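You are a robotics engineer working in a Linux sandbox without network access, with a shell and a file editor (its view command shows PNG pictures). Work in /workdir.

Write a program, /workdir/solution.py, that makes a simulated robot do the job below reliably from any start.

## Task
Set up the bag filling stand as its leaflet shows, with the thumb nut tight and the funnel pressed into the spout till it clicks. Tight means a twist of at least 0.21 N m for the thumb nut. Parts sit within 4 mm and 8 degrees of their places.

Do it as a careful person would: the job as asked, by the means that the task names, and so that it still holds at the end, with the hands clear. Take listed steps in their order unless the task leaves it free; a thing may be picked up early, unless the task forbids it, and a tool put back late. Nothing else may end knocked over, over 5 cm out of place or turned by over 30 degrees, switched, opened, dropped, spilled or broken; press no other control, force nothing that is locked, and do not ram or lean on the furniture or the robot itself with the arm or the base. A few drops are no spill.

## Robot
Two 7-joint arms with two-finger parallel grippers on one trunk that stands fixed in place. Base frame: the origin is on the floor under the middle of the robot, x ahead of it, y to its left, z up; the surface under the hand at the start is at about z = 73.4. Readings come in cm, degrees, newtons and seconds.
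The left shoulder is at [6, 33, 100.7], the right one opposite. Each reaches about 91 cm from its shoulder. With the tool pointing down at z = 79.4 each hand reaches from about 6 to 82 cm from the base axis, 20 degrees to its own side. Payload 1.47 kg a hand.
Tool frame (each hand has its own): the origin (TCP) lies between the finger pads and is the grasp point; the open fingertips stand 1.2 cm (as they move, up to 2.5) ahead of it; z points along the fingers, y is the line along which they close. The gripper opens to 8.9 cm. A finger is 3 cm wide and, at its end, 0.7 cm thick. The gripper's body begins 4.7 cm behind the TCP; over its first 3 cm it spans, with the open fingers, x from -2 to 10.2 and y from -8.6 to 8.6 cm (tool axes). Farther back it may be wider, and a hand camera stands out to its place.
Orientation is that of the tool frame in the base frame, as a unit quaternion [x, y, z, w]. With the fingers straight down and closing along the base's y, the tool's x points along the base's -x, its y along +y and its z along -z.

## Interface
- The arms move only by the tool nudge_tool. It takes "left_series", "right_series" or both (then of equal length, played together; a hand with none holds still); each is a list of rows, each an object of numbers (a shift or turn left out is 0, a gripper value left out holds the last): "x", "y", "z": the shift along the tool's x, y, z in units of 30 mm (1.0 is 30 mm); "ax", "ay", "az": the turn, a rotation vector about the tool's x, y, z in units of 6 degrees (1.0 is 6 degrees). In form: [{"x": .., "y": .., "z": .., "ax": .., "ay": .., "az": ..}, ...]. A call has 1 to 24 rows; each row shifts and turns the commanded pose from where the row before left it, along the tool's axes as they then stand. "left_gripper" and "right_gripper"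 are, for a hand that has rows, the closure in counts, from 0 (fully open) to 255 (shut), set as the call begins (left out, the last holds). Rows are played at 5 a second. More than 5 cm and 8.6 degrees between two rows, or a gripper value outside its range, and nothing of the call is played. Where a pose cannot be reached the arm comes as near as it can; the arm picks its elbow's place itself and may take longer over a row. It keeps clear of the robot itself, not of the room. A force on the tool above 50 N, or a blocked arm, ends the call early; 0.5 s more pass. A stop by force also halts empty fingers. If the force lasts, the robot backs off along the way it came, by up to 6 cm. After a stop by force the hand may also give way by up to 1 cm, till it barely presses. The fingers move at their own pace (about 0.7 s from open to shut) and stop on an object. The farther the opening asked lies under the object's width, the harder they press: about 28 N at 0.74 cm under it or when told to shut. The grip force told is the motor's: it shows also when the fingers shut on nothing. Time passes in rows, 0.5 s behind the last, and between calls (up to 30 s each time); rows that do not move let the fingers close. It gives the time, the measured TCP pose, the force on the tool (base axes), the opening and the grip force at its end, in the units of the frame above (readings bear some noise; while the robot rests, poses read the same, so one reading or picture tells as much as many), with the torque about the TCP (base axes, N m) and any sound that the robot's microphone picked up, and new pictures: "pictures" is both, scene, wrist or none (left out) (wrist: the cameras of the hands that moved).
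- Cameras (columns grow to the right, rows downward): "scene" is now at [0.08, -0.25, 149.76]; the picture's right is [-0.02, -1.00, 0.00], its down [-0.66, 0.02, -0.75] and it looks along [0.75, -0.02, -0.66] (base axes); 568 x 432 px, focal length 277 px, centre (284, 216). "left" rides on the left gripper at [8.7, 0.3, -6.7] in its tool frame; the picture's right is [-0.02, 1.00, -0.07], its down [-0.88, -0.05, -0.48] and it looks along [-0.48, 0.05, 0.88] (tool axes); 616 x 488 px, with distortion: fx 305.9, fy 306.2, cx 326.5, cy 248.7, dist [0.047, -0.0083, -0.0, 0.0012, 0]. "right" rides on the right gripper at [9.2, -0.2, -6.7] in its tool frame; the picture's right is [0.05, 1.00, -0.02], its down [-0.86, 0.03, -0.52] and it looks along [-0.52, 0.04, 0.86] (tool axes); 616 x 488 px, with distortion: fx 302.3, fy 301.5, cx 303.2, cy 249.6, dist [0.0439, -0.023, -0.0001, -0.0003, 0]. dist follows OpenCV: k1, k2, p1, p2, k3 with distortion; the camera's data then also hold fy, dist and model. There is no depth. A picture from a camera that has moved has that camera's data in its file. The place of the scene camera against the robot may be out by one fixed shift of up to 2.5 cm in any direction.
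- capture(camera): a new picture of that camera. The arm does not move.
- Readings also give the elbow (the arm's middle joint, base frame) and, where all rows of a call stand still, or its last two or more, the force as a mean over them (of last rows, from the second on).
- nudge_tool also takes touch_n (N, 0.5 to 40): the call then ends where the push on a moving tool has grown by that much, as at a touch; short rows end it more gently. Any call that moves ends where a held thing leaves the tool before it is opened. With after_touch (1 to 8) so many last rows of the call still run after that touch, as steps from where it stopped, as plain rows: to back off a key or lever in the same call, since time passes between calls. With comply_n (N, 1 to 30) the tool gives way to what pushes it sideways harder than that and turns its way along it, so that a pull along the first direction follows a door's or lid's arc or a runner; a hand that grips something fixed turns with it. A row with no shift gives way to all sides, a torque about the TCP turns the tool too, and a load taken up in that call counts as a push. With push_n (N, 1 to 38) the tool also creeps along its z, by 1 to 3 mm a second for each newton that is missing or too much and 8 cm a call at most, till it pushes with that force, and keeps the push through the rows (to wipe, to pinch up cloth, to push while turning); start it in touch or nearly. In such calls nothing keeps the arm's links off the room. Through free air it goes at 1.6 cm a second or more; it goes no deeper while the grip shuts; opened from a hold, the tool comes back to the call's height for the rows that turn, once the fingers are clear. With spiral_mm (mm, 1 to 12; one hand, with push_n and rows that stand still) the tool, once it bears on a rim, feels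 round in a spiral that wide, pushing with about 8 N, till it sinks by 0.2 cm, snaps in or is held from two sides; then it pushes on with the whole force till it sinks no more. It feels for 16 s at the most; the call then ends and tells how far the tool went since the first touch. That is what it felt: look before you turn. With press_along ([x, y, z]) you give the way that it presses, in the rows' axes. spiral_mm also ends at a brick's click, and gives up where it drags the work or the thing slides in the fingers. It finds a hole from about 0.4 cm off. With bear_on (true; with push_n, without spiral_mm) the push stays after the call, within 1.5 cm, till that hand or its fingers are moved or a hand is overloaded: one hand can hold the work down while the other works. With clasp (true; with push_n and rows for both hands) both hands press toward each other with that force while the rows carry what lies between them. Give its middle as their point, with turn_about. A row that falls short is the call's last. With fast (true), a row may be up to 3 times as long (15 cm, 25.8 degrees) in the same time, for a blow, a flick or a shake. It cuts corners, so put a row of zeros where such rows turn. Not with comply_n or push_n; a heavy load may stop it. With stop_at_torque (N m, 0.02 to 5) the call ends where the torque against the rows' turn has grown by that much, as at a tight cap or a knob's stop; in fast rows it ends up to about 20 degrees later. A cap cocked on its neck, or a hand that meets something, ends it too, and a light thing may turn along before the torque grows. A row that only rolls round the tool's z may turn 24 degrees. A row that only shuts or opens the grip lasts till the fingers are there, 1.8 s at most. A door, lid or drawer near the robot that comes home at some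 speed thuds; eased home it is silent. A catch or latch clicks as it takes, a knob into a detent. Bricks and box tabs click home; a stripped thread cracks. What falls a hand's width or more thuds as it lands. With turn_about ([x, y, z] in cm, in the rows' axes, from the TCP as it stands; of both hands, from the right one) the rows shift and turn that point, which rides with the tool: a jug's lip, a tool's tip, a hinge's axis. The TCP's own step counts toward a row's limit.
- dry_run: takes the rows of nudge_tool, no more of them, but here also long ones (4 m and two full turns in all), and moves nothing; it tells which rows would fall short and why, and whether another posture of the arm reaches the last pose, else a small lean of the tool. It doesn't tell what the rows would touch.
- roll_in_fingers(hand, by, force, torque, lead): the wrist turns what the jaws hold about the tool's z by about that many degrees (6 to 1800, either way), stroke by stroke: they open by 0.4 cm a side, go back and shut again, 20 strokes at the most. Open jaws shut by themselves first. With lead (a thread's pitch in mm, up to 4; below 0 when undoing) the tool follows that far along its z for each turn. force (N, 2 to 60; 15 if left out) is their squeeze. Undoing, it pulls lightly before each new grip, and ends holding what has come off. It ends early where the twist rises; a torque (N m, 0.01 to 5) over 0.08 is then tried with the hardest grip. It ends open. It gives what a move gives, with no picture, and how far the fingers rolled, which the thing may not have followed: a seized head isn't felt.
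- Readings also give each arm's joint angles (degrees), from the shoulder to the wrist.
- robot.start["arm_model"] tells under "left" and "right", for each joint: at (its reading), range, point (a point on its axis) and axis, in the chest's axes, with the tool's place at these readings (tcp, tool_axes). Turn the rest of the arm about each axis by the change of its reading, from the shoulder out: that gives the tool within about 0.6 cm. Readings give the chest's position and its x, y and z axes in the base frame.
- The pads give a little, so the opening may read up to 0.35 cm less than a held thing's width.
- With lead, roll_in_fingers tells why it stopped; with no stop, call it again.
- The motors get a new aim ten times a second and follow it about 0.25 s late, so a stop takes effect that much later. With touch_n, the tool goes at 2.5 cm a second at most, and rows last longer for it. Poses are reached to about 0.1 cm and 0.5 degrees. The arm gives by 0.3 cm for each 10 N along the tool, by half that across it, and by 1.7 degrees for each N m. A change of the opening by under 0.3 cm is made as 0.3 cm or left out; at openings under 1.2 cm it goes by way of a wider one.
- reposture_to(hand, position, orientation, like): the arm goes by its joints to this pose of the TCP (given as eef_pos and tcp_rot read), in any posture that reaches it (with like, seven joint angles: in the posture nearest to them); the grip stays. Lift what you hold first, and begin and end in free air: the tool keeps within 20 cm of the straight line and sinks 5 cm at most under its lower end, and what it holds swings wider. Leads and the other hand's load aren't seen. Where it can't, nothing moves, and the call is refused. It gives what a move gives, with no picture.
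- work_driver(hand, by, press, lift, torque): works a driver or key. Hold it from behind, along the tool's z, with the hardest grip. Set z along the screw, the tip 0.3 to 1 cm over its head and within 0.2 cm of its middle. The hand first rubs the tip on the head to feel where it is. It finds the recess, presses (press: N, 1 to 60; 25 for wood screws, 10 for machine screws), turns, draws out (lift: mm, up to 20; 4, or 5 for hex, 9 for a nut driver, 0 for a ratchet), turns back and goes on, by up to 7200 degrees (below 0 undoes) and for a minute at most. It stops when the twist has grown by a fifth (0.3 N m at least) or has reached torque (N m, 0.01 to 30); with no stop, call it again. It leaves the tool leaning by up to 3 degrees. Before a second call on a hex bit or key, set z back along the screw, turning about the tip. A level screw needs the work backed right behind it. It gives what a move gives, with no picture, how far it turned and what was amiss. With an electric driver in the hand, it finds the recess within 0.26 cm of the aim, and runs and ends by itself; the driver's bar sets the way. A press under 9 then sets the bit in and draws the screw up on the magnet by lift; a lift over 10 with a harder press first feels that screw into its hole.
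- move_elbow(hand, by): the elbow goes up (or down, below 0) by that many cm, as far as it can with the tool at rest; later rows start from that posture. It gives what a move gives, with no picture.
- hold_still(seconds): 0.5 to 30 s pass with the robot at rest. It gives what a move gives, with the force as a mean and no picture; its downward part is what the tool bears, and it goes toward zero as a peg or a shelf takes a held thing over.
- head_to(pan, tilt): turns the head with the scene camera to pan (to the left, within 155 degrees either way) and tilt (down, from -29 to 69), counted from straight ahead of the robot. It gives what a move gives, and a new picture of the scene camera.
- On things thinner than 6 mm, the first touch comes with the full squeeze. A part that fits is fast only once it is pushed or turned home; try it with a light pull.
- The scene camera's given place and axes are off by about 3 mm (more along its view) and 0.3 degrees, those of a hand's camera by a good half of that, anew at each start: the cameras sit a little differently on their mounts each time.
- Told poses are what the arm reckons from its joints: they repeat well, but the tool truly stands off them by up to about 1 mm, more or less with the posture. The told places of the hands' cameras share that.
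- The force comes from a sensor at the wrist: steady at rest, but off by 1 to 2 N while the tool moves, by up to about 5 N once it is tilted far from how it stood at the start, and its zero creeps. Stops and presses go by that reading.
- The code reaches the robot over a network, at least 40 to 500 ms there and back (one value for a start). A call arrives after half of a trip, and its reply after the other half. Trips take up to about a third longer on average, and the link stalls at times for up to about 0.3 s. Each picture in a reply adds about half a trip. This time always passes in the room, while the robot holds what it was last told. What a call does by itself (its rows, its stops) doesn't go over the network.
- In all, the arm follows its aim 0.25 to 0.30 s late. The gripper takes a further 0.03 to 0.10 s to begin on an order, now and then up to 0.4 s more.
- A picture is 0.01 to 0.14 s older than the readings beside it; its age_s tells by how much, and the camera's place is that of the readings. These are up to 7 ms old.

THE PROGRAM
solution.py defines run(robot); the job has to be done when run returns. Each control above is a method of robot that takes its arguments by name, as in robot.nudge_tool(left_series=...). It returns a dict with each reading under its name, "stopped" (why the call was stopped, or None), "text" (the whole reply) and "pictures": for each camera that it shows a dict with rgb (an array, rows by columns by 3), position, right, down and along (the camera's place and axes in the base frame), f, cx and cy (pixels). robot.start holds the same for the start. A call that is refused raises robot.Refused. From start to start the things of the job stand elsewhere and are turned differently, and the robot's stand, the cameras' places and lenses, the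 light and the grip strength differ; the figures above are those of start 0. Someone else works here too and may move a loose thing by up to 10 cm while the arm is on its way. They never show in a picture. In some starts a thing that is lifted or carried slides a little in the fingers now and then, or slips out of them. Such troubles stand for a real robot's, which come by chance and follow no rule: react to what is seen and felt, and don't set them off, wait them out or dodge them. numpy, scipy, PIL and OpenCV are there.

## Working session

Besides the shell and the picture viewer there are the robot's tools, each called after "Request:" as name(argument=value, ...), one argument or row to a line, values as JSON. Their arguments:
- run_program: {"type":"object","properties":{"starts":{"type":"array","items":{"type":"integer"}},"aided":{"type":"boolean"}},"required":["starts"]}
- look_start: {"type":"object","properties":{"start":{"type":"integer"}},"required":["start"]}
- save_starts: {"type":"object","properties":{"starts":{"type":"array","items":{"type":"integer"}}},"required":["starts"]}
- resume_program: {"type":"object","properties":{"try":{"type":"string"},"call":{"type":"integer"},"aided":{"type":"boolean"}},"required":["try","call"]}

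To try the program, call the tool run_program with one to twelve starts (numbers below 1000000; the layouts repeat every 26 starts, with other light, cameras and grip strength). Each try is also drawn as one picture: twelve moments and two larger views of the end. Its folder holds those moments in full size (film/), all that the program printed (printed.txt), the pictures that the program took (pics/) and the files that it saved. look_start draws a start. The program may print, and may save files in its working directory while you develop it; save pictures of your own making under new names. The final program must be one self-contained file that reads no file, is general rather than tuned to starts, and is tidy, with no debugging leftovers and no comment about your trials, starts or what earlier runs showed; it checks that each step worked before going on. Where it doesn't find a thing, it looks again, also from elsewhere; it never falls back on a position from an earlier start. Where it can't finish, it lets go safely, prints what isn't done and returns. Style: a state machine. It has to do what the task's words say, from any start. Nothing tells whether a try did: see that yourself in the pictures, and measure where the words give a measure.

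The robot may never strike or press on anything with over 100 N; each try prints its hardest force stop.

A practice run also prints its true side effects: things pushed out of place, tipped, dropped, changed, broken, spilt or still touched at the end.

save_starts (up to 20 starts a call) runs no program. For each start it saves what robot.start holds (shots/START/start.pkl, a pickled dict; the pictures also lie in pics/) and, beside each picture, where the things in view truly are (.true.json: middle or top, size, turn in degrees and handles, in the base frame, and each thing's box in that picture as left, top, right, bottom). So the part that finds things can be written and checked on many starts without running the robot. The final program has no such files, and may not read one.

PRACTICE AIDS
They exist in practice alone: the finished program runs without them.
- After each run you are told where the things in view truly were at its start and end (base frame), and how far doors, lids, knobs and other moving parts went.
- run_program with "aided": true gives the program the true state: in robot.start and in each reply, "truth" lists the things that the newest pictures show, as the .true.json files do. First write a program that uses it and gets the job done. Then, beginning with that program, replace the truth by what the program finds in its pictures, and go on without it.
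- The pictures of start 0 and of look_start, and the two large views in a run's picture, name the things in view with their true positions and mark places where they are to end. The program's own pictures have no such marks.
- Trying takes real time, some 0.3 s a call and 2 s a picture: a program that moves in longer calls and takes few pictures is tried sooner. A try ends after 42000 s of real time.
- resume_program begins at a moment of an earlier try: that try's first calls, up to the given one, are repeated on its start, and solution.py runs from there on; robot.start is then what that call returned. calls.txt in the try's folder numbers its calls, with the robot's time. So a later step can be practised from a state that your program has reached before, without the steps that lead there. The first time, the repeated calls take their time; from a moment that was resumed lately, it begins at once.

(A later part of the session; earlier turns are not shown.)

```bash
cd /workdir && cp dev/cfg0.py dev/cfg.py && cat dev/cfg.py && cat dev/build.sh && wc -l src/*.py && ls runs | tail -5
```

```text
SAVE=('choose','carry','align','insert','inspect','grip_nut','press_funnel','recover','reach_nut','tighten_nut','check_stand','take','check_nut')
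RESUME=('014_start2',49,'carry')
LIMIT=3600
cd /workdir; cat src/*.py > /tmp/final.py
if [ "$1" = final ]; then cp /tmp/final.py solution.py; else
(cat /tmp/final.py dev/wrap.py; python3 -c "
import re; s=open('src/i_job.py').read(); print('STATES=',sorted(set(re.findall(r'self\.(\w+)\b(?![(.\w])',s))&set(re.findall(r'def (\w+)\(self\)',s))|{'survey'}))") > solution.py; fi
python3 -c "import solution" && tail -1 solution.py; rm -rf __pycache__; python3 -m pyflakes /tmp/final.py 2>/dev/null
   81 src/a_geometry.py
   86 src/b_shapes.py
  172 src/c_parts.py
   69 src/d_kinematics.py
  290 src/e_vision.py
  189 src/f_hand.py
   72 src/g_planner.py
  377 src/h_world.py
  445 src/i_job.py
 1781 total
028_start82
028_start87
028_start88
028_start89
028_start90
```

```bash
cd /workdir && cat src/i_job.py
```

```text
# ----------------------------------------------------------------------------
# The state machine
# ----------------------------------------------------------------------------

SURVEYS = ((57, 32, 10), (45, 42, 16), (66, 22, 4))
SURVEY_HEIGHT, WORK_RADIUS = 41, 42
HOVER, TOUCH, FIRM = 0.8, 4, 8
TIGHT_AIM, NUT_NEAR = 1.55 * 0.21, 0.3
HARDEST_PRESS = 44
MOST_STEPS, MOST_SETBACKS = 500, 8


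class Job:
    """Sets up the stand. Each state does one step, checks it and returns the next state, or raises a Setback."""

    def __init__(self, robot):
        self.link, self.world = Link(robot), World()
        self.hands = [Hand(self.link, side) for side in ('left', 'right')]
        self.hand, self.part = self.hands[0], None
        self.plan = self.goal = self.stroke = self.stroke_start = None
        self.expected_gap = self.twist = 0.0
        self.surveyed = self.nut_tight = self.funnel_clicked = False
        self.setbacks, self.failed_takes, self.news = 0, [], set()

    def run(self, state):
        for _ in range(MOST_STEPS):
            try:
                state = state()
            except Setback as setback:
                print(f'Setback: {setback}.')
                self.setbacks += 1
                state = self.recover
            if state is None or self.setbacks > MOST_SETBACKS:
                break
        self.finish()

    def achieved(self, news):
        """Tells of a finished step. One that is finished for the first time starts the count of setbacks anew."""
        print(news)
        if news not in self.news:
            self.setbacks, self.failed_takes = 0, []
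        self.news.add(news)

    # ---- Moves that several states share

    def travel(self, hand, goal, opening=None):
        """Takes the hand, with what it holds, through free space to the goal; the other hand makes way first."""
        if hand is not self.hand:
            self.travel(self.hand, self.hand.parking)
            self.hand = hand
        space = self.world.space(hand.part)
        if not hand.part:
            hand.straighten(space)
        path = space.route(hand, goal, opening, 2, 15)
        if not path and goal is not hand.halt:
            self.travel(hand, hand.halt)
            hand.straighten(space)
        path = path or space.route(hand, goal, opening, 2, 0) or space.route(hand, goal, opening, 0.6, 0)
        if not path:
            raise Setback(f'the {hand.side} hand has no free way')
        hand.play(path, opening)
        if apart(hand.pose, goal) > 2:
            raise Setback(f'the {hand.side} hand was stopped on its way')
        hand.tare()

    def look_down(self, hand, spot, height):
        """Three views from high over a spot, far enough apart for stereo."""
        space, views = self.world.space(), []
        for offset in ((6, 0), (0, -6 * hand.outward), (0, 0)):
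            for rise in range(0, 12, 2):
                eye = np.r_[np.add(spot[:2], offset), space.table + height + rise]
                pose = hand.within_reach(hand.camera_at(eye, 0, -33 * Y), 2)
                if space.gap(pose, hand.boxes(FULL_OPENING)) > 2.5:
                    break
            self.travel(hand, pose, FULL_OPENING)
            views.append(hand.look())
        return views

    def look_aslant(self, hand, part, distance, yaws):
        """A view of the part from about that distance, from the best of the given sides; none if all are blocked."""
        middle, screens = apply(part.pose, part.shape.middle), self.world.screens(part, part.pose)
        poses = np.array([hand.looking_at(middle, distance + more, yaw, lean * Y)
                          for more in (0, 8) for yaw in yaws for lean in (0, -15, -30, -45)])
        costs = [8 * hidden(part.skin()[::20] - eye, screens - eye).mean() + np.linalg.norm(eye - middle) / 4
                 for eye in (poses @ hand.mount)[:, :3, 3]]
        index = self.world.space().best_pose(hand, poses, FULL_OPENING, extra=np.array(costs), least_gap=3)[1]
        if index is None:
            return []
        self.travel(hand, poses[index], FULL_OPENING)
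        return [hand.look()]

    def look_twice(self, part):
        """A view from where the hand is and one from another side, with the stand's pose brought up to date."""
        yaws = yaw_and_lean(self.hand.pose)[0] + np.r_[-120:-59:20, 60:121:20]
        views = [self.hand.look()] + self.look_aslant(self.hand, part, 22, yaws)
        if not self.world.track_stand(views):
            raise Setback('the stand is not where it was')
        return views

    def grasp(self, pose, width):
        """Feels the way to a nearby pose and shuts the fingers on something of that width."""
        hand = self.hand
        if apart(hand.pose, pose) > 0.6:
            hand.move(pose, 1.0, touch_n=TOUCH)
        if apart(hand.pose, pose) > 0.6:
            raise Setback(f'the fingers met something on their way to the {self.part.name}')
        hand.settle(pose)
        hand.tare()
        hand.set_opening(0)
        if abs(hand.opening - width) > 0.35:
            raise Setback(f'the fingers did not close on the {self.part.name}')

    def aim(self):
        """Looks at the held part and at the stand, and works out the tool pose that seats the one on the other."""
        world, hand, part = self.world, self.hand, self.part
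        view = hand.look()
        if not world.track_held(view):
            raise Setback(f'the {part.name} is not in the fingers as it was')
        if not world.track_stand([view]):
            raise Setback('the stand is not where it was')
        self.goal = closest(world.seat(part) @ part.symmetries @ inv(hand.grip), self.goal)

    def short_of_goal(self):
        return self.hand.pose[2, 3] - self.goal[2, 3]

    # ---- States: finding things

    def survey(self):
        """Finds the table, the base and the parts from above, and sets the cameras true on them."""
        world, views, stations = self.world, [hand.look() for hand in self.hands], []
        ahead, *asides = SURVEYS[self.setbacks % len(SURVEYS)]
        for hand in self.hands[::-1]:
            stations += [self.look_down(hand, (ahead, hand.outward * aside), SURVEY_HEIGHT) for aside in asides]
        views, key_views = views + sum(stations, []), [station[-1] for station in stations]
        if not world.locate_base(views, key_views if self.setbacks else key_views[1::2], (ahead, 0), WORK_RADIUS):
            raise Setback('the stand base is not in sight')
        world.calibrate(self.hands, views)
        middle = world.parts[BASE].place()
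        for part in world.missing():
            world.locate(part, views, key_views, middle, WORK_RADIUS, CERTAIN)
        world.map_clutter(np.concatenate([stereo_points(view, others, world.table) for *others, view in stations]))
        for hand, side in itertools.product(self.hands, (-1, 1)):
            views += self.look_aslant(hand, world.parts[BASE], 23, side * np.arange(60, 121, 20))
        world.calibrate(self.hands, views)
        self.surveyed = True
        self.achieved('The stand base is found.')
        return self.choose

    def search(self):
        """Looks for a missing part, first where it last was, then at the stand and all round it."""
        world, part, base = self.world, self.world.missing()[0], self.world.parts[BASE]
        stand, *around = base.place() + ((-6, 0, 0), (0, 26, 0), (0, -26, 0), (-22, 16, 0), (-22, -16, 0))
        last = [] if part.pose is None else [part.place() - 5 * X]
        free_hands = [hand for hand in self.hands if not hand.part]
        height, needed = (32, CERTAIN) if self.setbacks < 3 else (SURVEY_HEIGHT - self.setbacks % 2 * 6, RECOGNISED)
        for count, spot in enumerate([*last, stand, *around]):
            hand = min(free_hands, key=lambda hand: np.linalg.norm(hand.arm.shoulder - spot))
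            views = self.look_down(hand, (np.clip(spot[0], 42, 68), np.clip(spot[1], -45, 45)), height)
            for side in (-1, 1) if spot is stand else ():
                views += self.look_aslant(hand, base, 23, side * np.arange(40, 121, 20))
            if (world.locate(part, views, views[-2:], spot, 28, needed)
                    or last and count < 2 and world.locate(part, views, views[-2:], spot + 5 * X, 15, needed, True)):
                return self.choose
        raise Setback(f'the {part.name} is not in sight')

    def choose(self):
        """Picks the next step of the leaflet."""
        world = self.world
        waiting = [name for name in LEAFLET_ORDER if name not in world.fitted]
        if world.missing():
            return self.search
        if any(hand.part for hand in self.hands):
            return self.carry
        if NUT in world.fitted and not self.nut_tight:
            return self.reach_nut
        if not waiting:
            return self.check_stand if self.funnel_clicked else self.touch_funnel
        self.part = world.parts[waiting[0]]
        self.plan = plan_transfer(world, self.hands, self.part, self.failed_takes)
        return self.approach if self.plan.hand else self.drag

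    # ---- States: bringing a part to its place

    def drag(self):
        """Slides a part that neither hand can take into the open, with the finger ends on its top."""
        try:
            hand, pose, way = plan_drag(self.world, self.hands, self.part)
            self.travel(hand, shift(3 * Z) @ pose, 0)
        finally:
            self.part.found = False
        hand.lower(3.6, TOUCH)
        hand.bear(TOUCH, [hand.pose] * 4 + between(hand.pose, shift(way) @ hand.pose, 0.35))
        hand.let_go()
        self.part.pose = shift(way) @ self.part.pose
        raise Setback(f'the {self.part.name} had to be drawn into the open')

    def approach(self):
        """Comes down to the part in two stages, looking each time whether it still lies as planned."""
        world, part, (_, hand, hold, planned, _) = self.world, self.part, self.plan
        take = planned
        self.failed_takes.append(planned)
        for rise in (7, 0):
            self.travel(hand, hand.within_reach(shift(rise * Z) @ take @ shift(-BACK_OFF * Z)), hold.opening)
            view = hand.look()
            if not world.track(part, [view]):
                raise Setback(f'the {part.name} is not where it was')
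            take = closest(part.pose @ part.symmetries @ hold.pose, take)
            if world.notice_moves(view, part) or apart(take, planned) > 1.5:
                return self.choose
        self.plan = self.plan._replace(take=take)
        return self.take

    def take(self):
        part, (_, hand, hold, take, target) = self.part, self.plan
        hand.settle(take @ shift(-BACK_OFF * Z), 0.2)
        self.grasp(take, hold.width)
        self.link.sounds.clear()
        hand.part, hand.grip = part, inv(hold.pose)
        if hand.move(shift(3 * Z) @ hand.pose, 1.0, touch_n=FIRM)['stopped'] and hand.force[2] < -2:
            hand.let_go()
            return self.inspect
        return self.carry if target is None else self.set_down

    def carry(self):
        world, hand, part = self.world, self.plan.hand, self.part
        view = hand.look()
        world.track_held(view)
        world.notice_moves(view, part)
        poses = world.seat(part) @ part.symmetries @ inv(hand.grip)
        index = world.space(part).best_pose(hand, poses, hand.opening + RELEASE, part.entry + HOVER, least_gap=0)[1]
        if index is None:
            return self.put_back
        self.goal = poses[index]
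        self.travel(hand, hand.within_reach(shift((part.entry + HOVER + 4) * Z) @ self.goal))
        return self.align

    def align(self):
        """Brings the held part straight over its seat by sight."""
        for _ in range(5):
            self.aim()
            hover = shift((self.part.entry + HOVER) * Z) @ self.goal
            there = apart(self.hand.pose, hover) < 0.3
            self.hand.settle(hover)
            if there:
                return self.insert
        raise Setback(f'the {self.part.name} does not keep still over its place')

    def insert(self):
        """Lowers the part until it is home, feeling round for the way in where it bears on an edge."""
        hand, part = self.hand, self.part
        home = min(0.45 * part.entry, 0.63)
        hand.tare()
        for attempt in range(5):
            hand.lower(self.short_of_goal() + 0.4, FIRM if attempt else TOUCH)
            if self.short_of_goal() > home:
                self.aim()
            if self.short_of_goal() > home:
                feeling = {'spiral_mm': 3} if attempt else {}
                hand.bear(FIRM, [hand.pose] * 10, **feeling)
            if self.short_of_goal() <= home:
                hand.let_go()
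                return self.inspect
            hand.relax()
        raise Setback(f'the {part.name} does not go home')

    def inspect(self):
        """Checks from two sides that the part sits in its place with the hand off it."""
        world, part = self.world, self.part
        if not world.seated(part, self.look_twice(part)):
            raise Setback(f'the {part.name} is not in its place')
        world.fitted.append(part.name)
        self.achieved(f'The {part.name} is in its place.')
        return self.choose

    def put_back(self):
        """Chooses where on the table to put a part that cannot be fitted as it is held."""
        hand, part = self.plan.hand, self.part
        targets, costs = table_targets(self.world, part, 2)
        index = self.world.space(part).best_pose(hand, targets @ inv(hand.grip), hand.opening + RELEASE, 3, costs)[1]
        if index is None:
            raise Setback(f'there is no way to put the {part.name} down')
        self.plan = self.plan._replace(target=targets[index])
        return self.set_down

    def set_down(self):
        world, hand, part, target = self.world, self.plan.hand, self.part, self.plan.target
        self.travel(hand, shift(3 * Z) @ target @ inv(hand.grip))
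        world.track_held(hand.look())
        hand.settle(shift(3 * Z) @ target @ inv(hand.grip), 0.2)
        hand.tare()
        hand.lower(3.6, TOUCH)
        hand.let_go()
        world.track(part, [hand.look()])
        return self.choose

    # ---- States: running the thumb nut down, stroke by stroke

    def reach_nut(self):
        self.part, self.stroke = self.world.parts[NUT], plan_stroke(self.world, self.hands)
        self.expected_gap = self.world.nut_gap()
        self.travel(self.stroke.hand, self.stroke.first @ shift(-BACK_OFF * Z), self.stroke.hold.opening)
        return self.grip_nut

    def stroke_pose(self, angle, rise=0.0):
        """The tool's pose so many degrees into the stroke, going down with the thread."""
        return (shift((rise - THREAD_PITCH * angle / 360) * Z) @ turn(-angle * Z, self.part.place()) @ self.stroke_start)

    def stroke_angle(self):
        return (20 - turn_vector(self.hand.pose @ inv(self.stroke_start))[2]) % 360 - 20

    def nut_flats(self):
        """The tool's pose at the pair of the nut's flats that lies nearest to the stroke's start."""
        return closest(self.part.pose @ self.part.symmetries @ self.stroke.hold.pose, self.stroke.first)

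    def grip_nut(self):
        world = self.world
        if not world.track_nut([self.hand.look()]) or world.nut_gap() > max(self.expected_gap, 0) + 0.35:
            world.fitted.remove(NUT)
            raise Setback('the thumb nut does not run down the stud')
        self.grasp(self.nut_flats(), self.stroke.hold.width)
        self.stroke_start = self.hand.pose
        return self.turn_nut

    def turn_nut(self):
        free = self.world.nut_gap() > NUT_NEAR
        angles = np.linspace(0, self.stroke.sweep, 2 + int(self.stroke.sweep / (16 if free else 5)))
        reply = self.hand.play([self.stroke_pose(angle, -0.1) for angle in angles], stop_at_torque=0.15, fast=bool(free))
        return self.tighten_nut if reply['stopped'] else self.swing_back

    def tighten_nut(self):
        """Turns on in small steps, bearing down to keep the stand still, until the twist is well over the one asked."""
        hand, axis, twists = self.hand, self.part.place(), [0, 0]
        for _ in range(20):
            hand.play([shift(GIVE * (hand.force - FIRM * Z)) @ turn(-2.5 * Z, axis) @ hand.pose] * 3)
            twists.append(hand.torque_about(axis)[2])
            self.twist = np.mean(twists[-3:])
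            if self.twist > TIGHT_AIM or self.stroke_angle() > self.stroke.sweep + 10:
                break
        if self.twist < TIGHT_AIM:
            hand.relax()
            return self.swing_back
        hand.let_go()
        return self.check_nut

    def swing_back(self):
        hand, nut, angle = self.hand, self.part, self.stroke_angle()
        nut.pose = self.stroke_pose(angle) @ inv(self.stroke_start) @ nut.pose
        self.expected_gap -= THREAD_PITCH * angle / 360
        start = -turn_vector(self.nut_flats() @ inv(self.stroke_start))[2]
        hand.set_opening(self.stroke.hold.opening)
        way = [self.stroke_pose(back) for back in np.linspace(angle, start, 2 + int(abs(angle - start) / 20))]
        hand.play(way[1:-1] + [self.nut_flats()] * 2, fast=True)
        return self.grip_nut

    def check_nut(self):
        """Checks that the twist came from the nut bearing on the ring arm, which now stands level."""
        world, ring_arm = self.world, self.world.parts[RING_ARM]
        ring_arm.pose = world.seat(ring_arm)
        views = self.look_twice(ring_arm)
        if not (world.seated(ring_arm, views) and world.track_nut(views)) or world.nut_gap() > NUT_NEAR + 0.2:
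            ring_arm.found = self.part.found = True
            raise Setback('the thumb nut binds without clamping the ring arm')
        self.nut_tight = True
        self.achieved(f'The thumb nut is tight at {self.twist:.2f} N m.')
        return self.choose

    # ---- States: the funnel's catch and the last look

    def touch_funnel(self):
        """Sets the finger ends into the funnel's throat."""
        hand, pose = plan_press(self.world, self.hands)
        self.travel(hand, shift(6 * Z) @ pose, PRESS_OPENING)
        hand.lower(7.2, TOUCH)
        return self.press_funnel

    def press_funnel(self):
        """Presses a little harder each time, until the funnel clicks."""
        hand, pose = self.hand, self.hand.pose
        for _ in range(30):
            if not self.link.heard('snap', 'click') and hand.force[2] < HARDEST_PRESS and apart(hand.pose, pose) < 2:
                hand.play([shift(GIVE * hand.force * [1, 1, 0] - 0.2 * Z) @ hand.pose])
        self.funnel_clicked = self.link.heard('snap', 'click')
        hand.relax()
        hand.move(shift(6 * Z) @ hand.pose, 1.0)
        if not self.funnel_clicked:
            self.world.fitted.remove(FUNNEL)
            raise Setback('the funnel did not click')
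        self.achieved('The funnel has clicked into the spout.')
        return self.choose

    def check_stand(self):
        """Checks that the parts which nothing clamps are still in their places."""
        world, parts = self.world, [self.world.parts[FUNNEL], self.world.parts[DISH]]
        views = [view for part, side in zip(parts, (-1, 1))
                 for view in self.look_aslant(self.hand, part, 28, side * np.arange(20, 121, 20))]
        if not world.track_stand(views):
            raise Setback('the stand is not where it was')
        for part in parts:
            if world.in_sight(part, views) > 0.6 and not world.seated(part, views):
                world.fitted.remove(part.name)
                self.funnel_clicked &= part.name != FUNNEL
                raise Setback(f'the {part.name} is no longer in its place')
        return None

    # ---- Setbacks and the end

    def recover(self):
        """Frees the hand and chooses where to take up the work again."""
        hand, part = self.hand, self.hand.part
        if not self.surveyed:
            return self.survey
        if part and hand.holds_something():
            hand.relax()
            return self.choose if self.setbacks % 2 or self.world.missing() else self.put_back
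        hand.let_go()
        if part and np.linalg.norm((part.place() - apply(self.world.seat(part), part.hub))[:2]) < 1:
            part.pose = closest(self.world.seat(part) @ part.symmetries, part.pose)
            return self.inspect
        if part:
            part.found = False
        return self.choose

    def finish(self):
        """Puts down whatever is still held, takes the hands clear and tells what is not done."""
        for hand in self.hands:
            with contextlib.suppress(Setback):
                if hand.part:
                    self.put_back()()
            with contextlib.suppress(Setback):
                if hand.part:
                    hand.lower(hand.pose[2, 3] - self.world.table, TOUCH)
                    hand.let_go()
        with contextlib.suppress(Setback):
            if self.setbacks:
                self.hand.let_go()
            self.travel(self.hand, self.hand.parking)
        undone = [f'the {name} is not in its place' for name in LEAFLET_ORDER if name not in self.world.fitted]
        undone += ['the thumb nut is not tight'] * (not self.nut_tight)
        undone += ['the funnel has not clicked'] * (not self.funnel_clicked)
        print(f'Not done: {"; ".join(undone)}.' if undone else 'The bag filling stand is set up.')


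def run(robot):
    job = Job(robot)
    job.run(job.survey)
```

```bash
cd /workdir && cat src/a_geometry.py src/b_shapes.py src/c_parts.py src/d_kinematics.py
```

```text
import collections
import contextlib
import functools
import itertools

import cv2
import numpy as np
from scipy import ndimage
from scipy.spatial import cKDTree
from scipy.spatial.transform import Rotation

# ----------------------------------------------------------------------------
# Rigid motions: 4 x 4 matrices, lengths in cm, angles in degrees
# ----------------------------------------------------------------------------

X, Y, Z = np.eye(3)


def unit(v):
    v = np.asarray(v, float)
    return v / np.maximum(np.linalg.norm(v, axis=-1, keepdims=True), 1e-12)


def frame(rotation=np.eye(3), origin=(0, 0, 0)):
    pose = np.eye(4)
    pose[:3, :3], pose[:3, 3] = rotation, origin
    return pose


def shift(vector):
    return frame(origin=vector)


def turn(rotation_vector, about=(0, 0, 0)):
    rotation = Rotation.from_rotvec(np.array(rotation_vector, float), degrees=True).as_matrix()
    return frame(rotation, about - rotation @ about)


def twist(change, about=(0, 0, 0)):
    """The motion by three shifts and a rotation vector."""
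    return shift(change[:3]) @ turn(change[3:], about)


def turn_vector(rotation):
    return Rotation.from_matrix(rotation[:3, :3]).as_rotvec(degrees=True)


def inv(pose):
    return np.linalg.inv(pose)


def apply(pose, points):
    return np.asarray(points, float) @ pose[:3, :3].T + pose[:3, 3]


def angle_between(a, b):
    return float(np.degrees(np.arccos(np.clip(unit(a) @ unit(b), -1, 1))))


def swing(a, b):
    """The shortest rotation vector that takes direction a to direction b."""
    return unit(np.cross(a, b)) * angle_between(a, b)


def heading(vector):
    return float(np.degrees(np.arctan2(vector[1], vector[0])))


def wrap(angle):
    return (angle + 180) % 360 - 180


def apart(poses, pose):
    """How far poses are from a pose, with 8 degrees counting as about 1 cm."""
    return np.linalg.norm((poses - pose)[..., :3, :] * [5, 5, 5, 1], axis=(-2, -1))


def closest(poses, pose):
    return poses[apart(poses, pose).argmin()]


# ----------------------------------------------------------------------------
# Shapes
# ----------------------------------------------------------------------------

def lathe(profile, sides=48, at=(0, 0, 0)):
    """Quads of a closed, anticlockwise (radius, height) profile swept round z; radii are to the flats."""
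    angles = (np.arange(sides + 1) + 0.5) * 2 * np.pi / sides
    rim = np.c_[np.cos(angles), np.sin(angles), 0 * angles] / np.cos(np.pi / sides)
    rings = [radius * rim + height * Z + at for radius, height in profile]
    return np.concatenate([np.stack([a[:-1], a[1:], b[1:], b[:-1]], 1)
                           for a, b in zip(rings, rings[1:] + rings[:1])])


def cuboid(low, high):
    low, high = np.minimum(low, high), np.maximum(low, high)
    corners = np.array(list(itertools.product(*zip(low, high))), float)
    return corners[[[0, 1, 3, 2], [4, 6, 7, 5], [0, 4, 5, 1], [2, 3, 7, 6], [0, 2, 6, 4], [1, 5, 7, 3]]]


def quad_normals(quads):
    return np.cross(quads[:, 2] - quads[:, 0], quads[:, 3] - quads[:, 1]) / 2


def hidden(points, quads):
    """Which points lie behind one of the quads, seen from the origin."""
    quads = quads[(quad_normals(quads) * quads[:, 0]).sum(1) < 0]
    a, b, c = np.concatenate([quads[:, [0, 1, 2]], quads[:, [0, 2, 3]]]).transpose(1, 0, 2)
    volume = (a * np.cross(b, c)).sum(1, keepdims=True)
    solid = volume[:, 0] < -1e-6
    nearer = (points - 0.06 * unit(points)).T.astype(np.float32)
    u, v, w = ((np.cross(p, q)[solid] / volume[solid]).astype(np.float32) @ nearer
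               for p, q in ((b, c), (c, a), (a, b)))
    return ((np.minimum(np.minimum(u, v), w) > 0) & (u + v + w > 1)).any(0)


class Shape:
    """A solid made of quads, with points along its edges and over its skin."""

    def __init__(self, *pieces):
        quads = np.concatenate(pieces)
        self.quads = quads[np.linalg.norm(quad_normals(quads), axis=1) > 1e-7]
        self.normals = unit(quad_normals(self.quads))
        self.corners = np.unique(self.quads.reshape(-1, 3).round(4), axis=0)
        self.low, self.high = self.corners.min(0), self.corners.max(0)
        self.middle = (self.low + self.high) / 2
        self.radius = np.linalg.norm(self.corners - self.middle, axis=1).max()
        self._sample_edges()
        self._sample_skin()

    def _sample_edges(self, spacing=0.35):
        faces = {}
        for index, quad in enumerate(self.quads.round(4).tolist()):
            for a, b in zip(quad, quad[1:] + quad[:1]):
                if a != b:
                    faces.setdefault(tuple(sorted((tuple(a), tuple(b)))), []).append(index)
        rows = []
        for (a, b), pair in faces.items():
            along = np.subtract(b, a)
            length = np.linalg.norm(along)
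            count = max(1, round(length / spacing))
            rows += [(*(a + along * (i + 0.5) / count), *(along / length), length / count, pair[0], pair[-1])
                     for i in range(count)]
        rows = np.array(rows)
        self.edge_points, self.edge_ways, self.edge_lengths = rows[:, :3], rows[:, 3:6], rows[:, 6]
        self.edge_faces = self.normals[rows[:, 7:].astype(int)]
        self.edge_sharp = (self.edge_faces[:, 0] * self.edge_faces[:, 1]).sum(1) < 0.79

    def _sample_skin(self, spacing=0.5):
        points, normals = [], []
        for (a, b, c, d), normal in zip(self.quads, self.normals):
            across, along = (1 + int(2 * np.linalg.norm(side) / spacing) for side in (b - a, d - a))
            u, v = (g.reshape(-1, 1) for g in np.meshgrid((np.arange(across) + 0.5) / across,
                                                          (np.arange(along) + 0.5) / along))
            points.append((1 - v) * (a + u * (b - a)) + v * (d + u * (c - d)))
            normals.append(np.tile(normal, (len(u), 1)))
        points, normals = np.concatenate(points), np.concatenate(normals)
        keep = np.unique(np.c_[np.floor(points / spacing), normals[:, 2] > 0], axis=0, return_index=True)[1]
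        self.skin, self.skin_normals = points[keep], normals[keep]

    def edges_seen_from(self, eye):
        """Indices of the edge points on the outline or on a crease that the shape itself does not hide."""
        facing = np.einsum('nfk,nk->nf', self.edge_faces, eye - self.edge_points) > 0
        index = np.flatnonzero((facing[:, 0] != facing[:, 1]) | (self.edge_sharp & facing.all(1)))
        return index[~hidden(self.edge_points[index] - eye, self.quads - eye)]


# ----------------------------------------------------------------------------
# The stand and its parts. Each stands on its origin with z up. The base's
# origin is under the post, and its ring lies toward -x.
# ----------------------------------------------------------------------------

BASE, DISH, SLEEVE, RING_ARM, NUT, SPOUT, FUNNEL = (
    'stand base', 'spill dish', 'spacer sleeve', 'ring arm', 'thumb nut', 'bag spout', 'funnel')
LEAFLET_ORDER = (DISH, SLEEVE, RING_ARM, NUT, SPOUT, FUNNEL)
SWINGING = (RING_ARM, SPOUT, FUNNEL)

SPAN, PLATE, POST_TOP = 7.89, 1.15, 16.92
SLEEVE_LENGTH, ARM_HEIGHT, NUT_HEIGHT, SPOUT_HEIGHT, SPOUT_TUBE, FUNNEL_NECK = 12.87, 1.5, 1.4, 6.25, 4.7, 1.4
NUT_LEAD_IN, THREAD_PITCH = 0.44, 0.125
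ARM_TOP = PLATE + SLEEVE_LENGTH + ARM_HEIGHT

PIECES = {
    BASE: [cuboid((-13.35, -6.16, 0), (2.32, 6.16, PLATE)),
           lathe([(3.9, PLATE), (4.31, PLATE), (4.31, 1.82), (3.9, 1.82)], at=-SPAN * X),
           lathe([(0, PLATE), (.57, PLATE), (.57, 15.35), (.42, ARM_TOP), (0, ARM_TOP)], 4),
           lathe([(0, ARM_TOP), (.36, ARM_TOP), (.36, POST_TOP), (0, POST_TOP)], 16)],
    DISH: [lathe([(0, 0), (3.79, 0), (3.79, .75), (4.39, 2.5), (4.08, 2.5), (3.52, .88), (3.5, .88), (3.5, .4), (0, .4)])],
    SLEEVE: [lathe([(.89, 0), (1.26, 0), (1.26, SLEEVE_LENGTH), (.89, SLEEVE_LENGTH)], 32)],
    RING_ARM: [lathe([(1.86, 0), (2.65, 0), (2.65, ARM_HEIGHT), (1.86, ARM_HEIGHT)], at=-SPAN * X),
               cuboid((-5.4, -1.03, 0), (-1.53, 1.03, ARM_HEIGHT)),
               lathe([(.64, 0), (1.53, 0), (1.53, ARM_HEIGHT), (.64, ARM_HEIGHT)], 4)],
    NUT: [lathe([(.41, 0), (.83, 0), (.83, .21), (1.34, .21), (1.46, .39), (1.46, 1.2), (1.34, 1.39), (.83, 1.39),
                 (.83, NUT_HEIGHT), (.41, NUT_HEIGHT)], 10)],
    SPOUT: [lathe([(1.4, 0), (1.59, 0), (1.75, .45), (1.75, SPOUT_TUBE), (2.28, SPOUT_TUBE), (2.28, SPOUT_HEIGHT),
                   (1.52, SPOUT_HEIGHT)], 32)],
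    FUNNEL: [lathe([(1.2, 0), (1.39, 0), (1.39, FUNNEL_NECK), (1.98, FUNNEL_NECK), (1.98, 2.44), (1.5, 2.44),
                    (5.09, 6.22), (5.14, 7.66), (4.88, 7.66), (4.88, 6.27), (1.17, 2.46)])],
}

# The hue of each part (None for grey), how far it may stray, and the share of the part that shows it.
PAINT = {BASE: (None, 0, 1), DISH: (5, 30, .85), SLEEVE: (None, 0, 1), RING_ARM: (-120, 35, .85),
         NUT: (77, 25, .25), SPOUT: (None, 0, 1), FUNNEL: (33, 28, .85)}

# The ways in which each part can lie on the table, as turns about x and then y. The first is upright.
RESTS = {BASE: [(0, 0)], DISH: [(0, 0), (180, 0)], SLEEVE: [(0, 0), (90, 0)], RING_ARM: [(0, 0), (90, 6.8)],
         NUT: [(0, 0), (0, 90)], SPOUT: [(0, 0), (83, 0), (180, 0)], FUNNEL: [(0, 0), (59, 0), (180, 0)]}

# How a part that is not to be had upright is put down: on its side, or so that it sinks upright by itself.
HALFWAY = {DISH: (74, 0), RING_ARM: (45, 0), FUNNEL: (78, 0)}

# The part that each one goes onto, its place there, and how far above that place the two first meet.
SEATS = {
    BASE: (None, (0, 0, 0), 0),
    DISH: (BASE, (-SPAN, 0, PLATE + .05), 0.65),
    SLEEVE: (BASE, (0, 0, PLATE + .05), POST_TOP - PLATE),
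    RING_ARM: (BASE, (0, 0, ARM_TOP - ARM_HEIGHT + .05), POST_TOP - ARM_TOP + ARM_HEIGHT),
    NUT: (BASE, (0, 0, POST_TOP - NUT_LEAD_IN), NUT_LEAD_IN),
    SPOUT: (RING_ARM, (-SPAN, 0, ARM_HEIGHT - SPOUT_TUBE), SPOUT_TUBE),
    FUNNEL: (SPOUT, (0, 0, SPOUT_HEIGHT - FUNNEL_NECK), FUNNEL_NECK),
}

# point: what the finger ends reach, closing along x. width: what lies between the pads. pitch: how far the hand
# may lean about that line. turn: how the pinch is turned from upright. fits: whether the part can be fitted so.
Pinch = collections.namedtuple('Pinch', 'point width pitch turn fits', defaults=(0 * Z, True))
PINCHES = {
    BASE: [],
    DISH: [Pinch((3.62, 0, 1.1), .6, 30, 17 * Y), Pinch((0, 0, 1.1), 8.05, 65, 180 * X, False)],
    SLEEVE: [Pinch((0, 0, 9.8), 2.52, 60)],
    RING_ARM: [Pinch((0, 0, .25), 3.06, 40, 90 * Z), Pinch((-3.5, .4, .75), 1.5, 20, 120 * unit((1, -1, 1)), False),
               *(Pinch((-SPAN, 0, .25), 5.3, 40, angle * Z, False) for angle in (55, 90, 125))],
    NUT: [Pinch((0, 0, .3), 2.9, 60)],
    SPOUT: [Pinch((0, 0, 4.95), 4.56, 60), Pinch((0, 0, 3), 3.5, 60, 180 * X, False),
            Pinch((0, .7, 2.6), 3.5, 20, 90 * X, False), Pinch((0, .7, 5), 4.56, 20, 90 * X, False)],
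    FUNNEL: [Pinch((4.86, 0, 6.05), .55, 60), Pinch((0, 0, 2.2), 3.96, 50, 180 * X, False),
             Pinch((0, .6, 1.3), 3.96, 10, 100 * X, False)],
}

Hold = collections.namedtuple('Hold', 'cost pose width opening fits')


class Part:
    """A part at its true size: its shape, the ways to hold it, and where it is believed to be."""

    def __init__(self, name, scale):
        self.name, self.pose, self.found = name, None, False
        self.shape = Shape(*(scale * piece for piece in PIECES[name]))
        self.hub = scale * np.array((-SPAN, 0, PLATE)) if name == BASE else self.shape.middle
        *self.rests, self.halfway = [self.grounded(turn(Y * pitch) @ turn(X * roll) @ shift(-self.hub), 0)
                                     for roll, pitch in [*RESTS[name], HALFWAY.get(name, RESTS[name][:2][-1])]]
        self.host, seat, entry = SEATS[name]
        self.seat, self.entry = shift(scale * np.array(seat)), scale * entry
        self.round = name not in (BASE, RING_ARM)
        count = 1 if not self.round else 10 if name == NUT else 24
        flips = (0, 180) if name in (SLEEVE, RING_ARM, NUT) else (0,)
        self.symmetries = np.array([turn(X * flip, self.hub) @ turn(Z * 360 * i / count)
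                                    for flip in flips for i in range(count)])
        self.holds = sorted((hold for pinch in PINCHES[name] for hold in self._holds(pinch, scale)),
                            key=lambda hold: hold.cost)

    def _holds(self, pinch, scale):
        """The tool's poses in the part's frame that keep a good piece of the pads on the pinched place."""
        place, width = shift(scale * np.array(pinch.point)) @ turn(pinch.turn) @ frame(np.c_[Y, X, -Z]), scale * pinch.width
        rolls = (0,) if self.round and not any(pinch.point[:2]) else (0, 180)
        for pitch, roll in itertools.product(range(-pinch.pitch, pinch.pitch + 1, 10), rolls):
            side = -1 if pitch > 0 else 1
            for aside in (0, 1.2) if abs(pitch) > 35 else (0,):
                corner = side * (FINGER_HALF_WIDTH * max(1 - abs(pitch) / 45, 0) + aside)
                pose = (place @ turn(Z * roll) @ shift(corner * X) @ turn(Y * pitch)
                        @ shift((-side * FINGER_HALF_WIDTH, 0, -finger_reach(width))))
                yield Hold(abs(pitch) / (10 if self.name == NUT else 30) + aside, pose, width,
                           min(width + JAW_ROOM, FULL_OPENING), pinch.fits)

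    def grounded(self, pose, level):
        return shift(Z * (level - apply(pose, self.shape.corners)[:, 2].min())) @ pose

    def tumbles(self):
        """Poses in which the part may have come to lie on or against something, but for their turn about z."""
        rolls, pitches = ((0,), range(0, 181, 18)) if self.round else ((-60, -25, 0, 25, 60), range(-60, 61, 15))
        return [self.grounded(turn(Y * pitch) @ turn(X * roll) @ shift(-self.hub), level)
                for roll in rolls for pitch in pitches for level in (0, 2)]

    def nearest_rest(self, pose):
        """The index of the rest that the pose is nearest to, and the pose tipped into that rest."""
        ups = np.array([(rest @ self.symmetries)[:, 2, :3] for rest in self.rests])
        index, symmetry = np.unravel_index((ups @ pose[2, :3]).argmax(), ups.shape[:2])
        up = ups[index, symmetry]
        if self.round:
            up = unit(pose[2, :3] * [1, 1, 0]) * np.hypot(*up[:2]) + up * Z
        return index, turn(swing(pose[:3, :3] @ up, Z), apply(pose, self.hub)) @ pose

    def skin(self):
        return apply(self.pose, self.shape.skin)

    def place(self):
        return apply(self.pose, self.hub)


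# ----------------------------------------------------------------------------
# The gripper's shape, in the tool's frame
# ----------------------------------------------------------------------------

FULL_OPENING, FINGER_HALF_WIDTH = 8.87, 1.5
JAW_ROOM, RELEASE, BACK_OFF = 2.0, 1.5, 5.0


def finger_reach(opening):
    return float(np.interp(opening, [0, 1.9, 3.3, 4.7, 5.8, 6.8, 7.9, FULL_OPENING],
                           [2.44, 2.52, 2.47, 2.32, 2.14, 1.92, 1.59, 1.21]))


def gripper_boxes(opening, camera):
    """Boxes (low and high corners) round the fingers, their links, the body, the camera and the wrist."""
    tip, pad, half = finger_reach(opening), min(opening, FULL_OPENING) / 2, FINGER_HALF_WIDTH
    finger = np.array([[(-half, pad, tip - 1.1), (half, pad + 0.7, tip)],
                       [(-half, pad, tip - 4.0), (half, pad + 1.3, tip - 1.1)],
                       [(-half, pad, tip - 5.7), (half, pad + 2.8, tip - 4.0)],
                       [(-half, pad, -9.0), (half, 5.4 + 0.8 * pad, tip - 5.7)]])
    body = np.array([[(-2.6, -5.3, -8), (2.6, 5.3, -4.7)],
                     [(-5.9, -5.3, -19), (3.8, 5.3, -8)],
                     [camera + (-1.8, -1.8, -3.3), camera + (2.6, 1.8, 1.0)],
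                     [(3, -1.5, -12.5), (camera[0], 1.5, camera[2] - 1.2)],
                     [(-11, -11, -33), (11, 11, -20)]])
    return np.sort(np.concatenate([finger, finger * [1, -1, 1], body]), axis=1)


def gap_to_boxes(points, boxes):
    """The least distance from the points to the boxes; below zero where one lies inside."""
    least = np.inf
    for low, high in boxes:
        outside = np.maximum(low - points, points - high)
        worst = outside.max(1)
        near = worst < min(least, 6.0)
        if near.any():
            gaps = np.linalg.norm(np.maximum(outside[near], 0), axis=1) + np.minimum(worst[near], 0)
            least = min(least, gaps.min())
    return float(min(least, 6.0))


# ----------------------------------------------------------------------------
# Arm kinematics
# ----------------------------------------------------------------------------

class Arm:
    """One arm's chain of joints, in the base frame."""

    ROLL_LIMIT = 150
    EASY_POSTURE = np.array([0., 20, 0, 95, 0, 60, 0])

    def __init__(self, model, chest):
        self.rest = np.array(model['at'])
        self.limits = np.array(model['range'])
        self.points = apply(chest, model['point'])
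        self.axes = unit(np.array(model['axis']) @ chest[:3, :3].T)
        tool_axes = Rotation.from_matrix(np.array(model['tool_axes']).T).as_matrix()
        self.tool = chest @ frame(tool_axes, model['tcp'])
        self.shoulder, elbow, wrist, flange = self.points[[0, 3, 4, 6]]
        self.length = np.linalg.norm(elbow - self.shoulder) + np.linalg.norm(wrist - elbow)
        wrist_in_tool = apply(inv(self.tool), wrist)
        self.wrist_back, self.wrist_aside = -wrist_in_tool[2], np.linalg.norm(wrist_in_tool[:2])
        self.roll_sign = np.sign(self.axes[6] @ self.tool[:3, 2])

    def forward(self, joints):
        """The tool's pose and its Jacobian (cm and degrees per degree)."""
        pose, axes, points = np.eye(4), [], []
        for axis, point, angle in zip(self.axes, self.points, joints - self.rest):
            axes.append(pose[:3, :3] @ axis)
            points.append(apply(pose, point))
            pose = pose @ turn(axis * angle, point)
        pose = pose @ self.tool
        return pose, np.r_[np.radians(np.cross(axes, pose[:3, 3] - points)).T, np.transpose(axes)]

    def follow(self, joints, poses):
        """The joint angles that track the poses with the least joint motion."""
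        track = []
        for goal in poses:
            for _ in range(2):
                pose, jacobian = self.forward(joints)
                error = np.r_[goal[:3, 3] - pose[:3, 3], turn_vector(goal @ inv(pose))]
                joints = joints + jacobian.T @ np.linalg.solve(jacobian @ jacobian.T + 1e-4 * np.eye(6), error)
                track.append(joints)
        return np.array(track)

    def shoulder_in_tool(self, poses):
        return np.einsum('...ij,...i->...j', poses[..., :3, :3], self.shoulder - poses[..., :3, 3])

    def slack(self, poses):
        """How much farther the wrist could stretch at these tool poses."""
        seen = self.shoulder_in_tool(poses)
        return self.length - np.hypot(seen[..., 2] + self.wrist_back,
                                      np.linalg.norm(seen[..., :2], axis=-1) - self.wrist_aside)

    def roll(self, poses):
        """About where the last joint stands at these tool poses, with the elbow up."""
        inward = unit((self.shoulder - poses[..., :3, 3] + self.wrist_back * poses[..., :3, 2]) * [1, 1, 0])
        along = poses[..., :3, 2]
        inward = inward - (along - Z) * ((inward * along).sum(-1) / np.maximum(1 - along[..., 2], 1e-6))[..., None]
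        seen = np.einsum('...ij,...i->...j', poses[..., :3, :3], -inward)
        return -self.roll_sign * np.degrees(np.arctan2(seen[..., 1], seen[..., 0]))

    def posture(self, pose):
        """The joint angles for a tool pose with the elbow straight up."""
        joints = self.EASY_POSTURE.copy()
        joints[0] = self.axes[0, 2] * heading(pose[:3, 3] - self.wrist_back * pose[:3, 2] - self.shoulder)
        joints[6] = self.roll(pose)
        return self.follow(joints, between(self.forward(joints)[0], pose))[-1]
```

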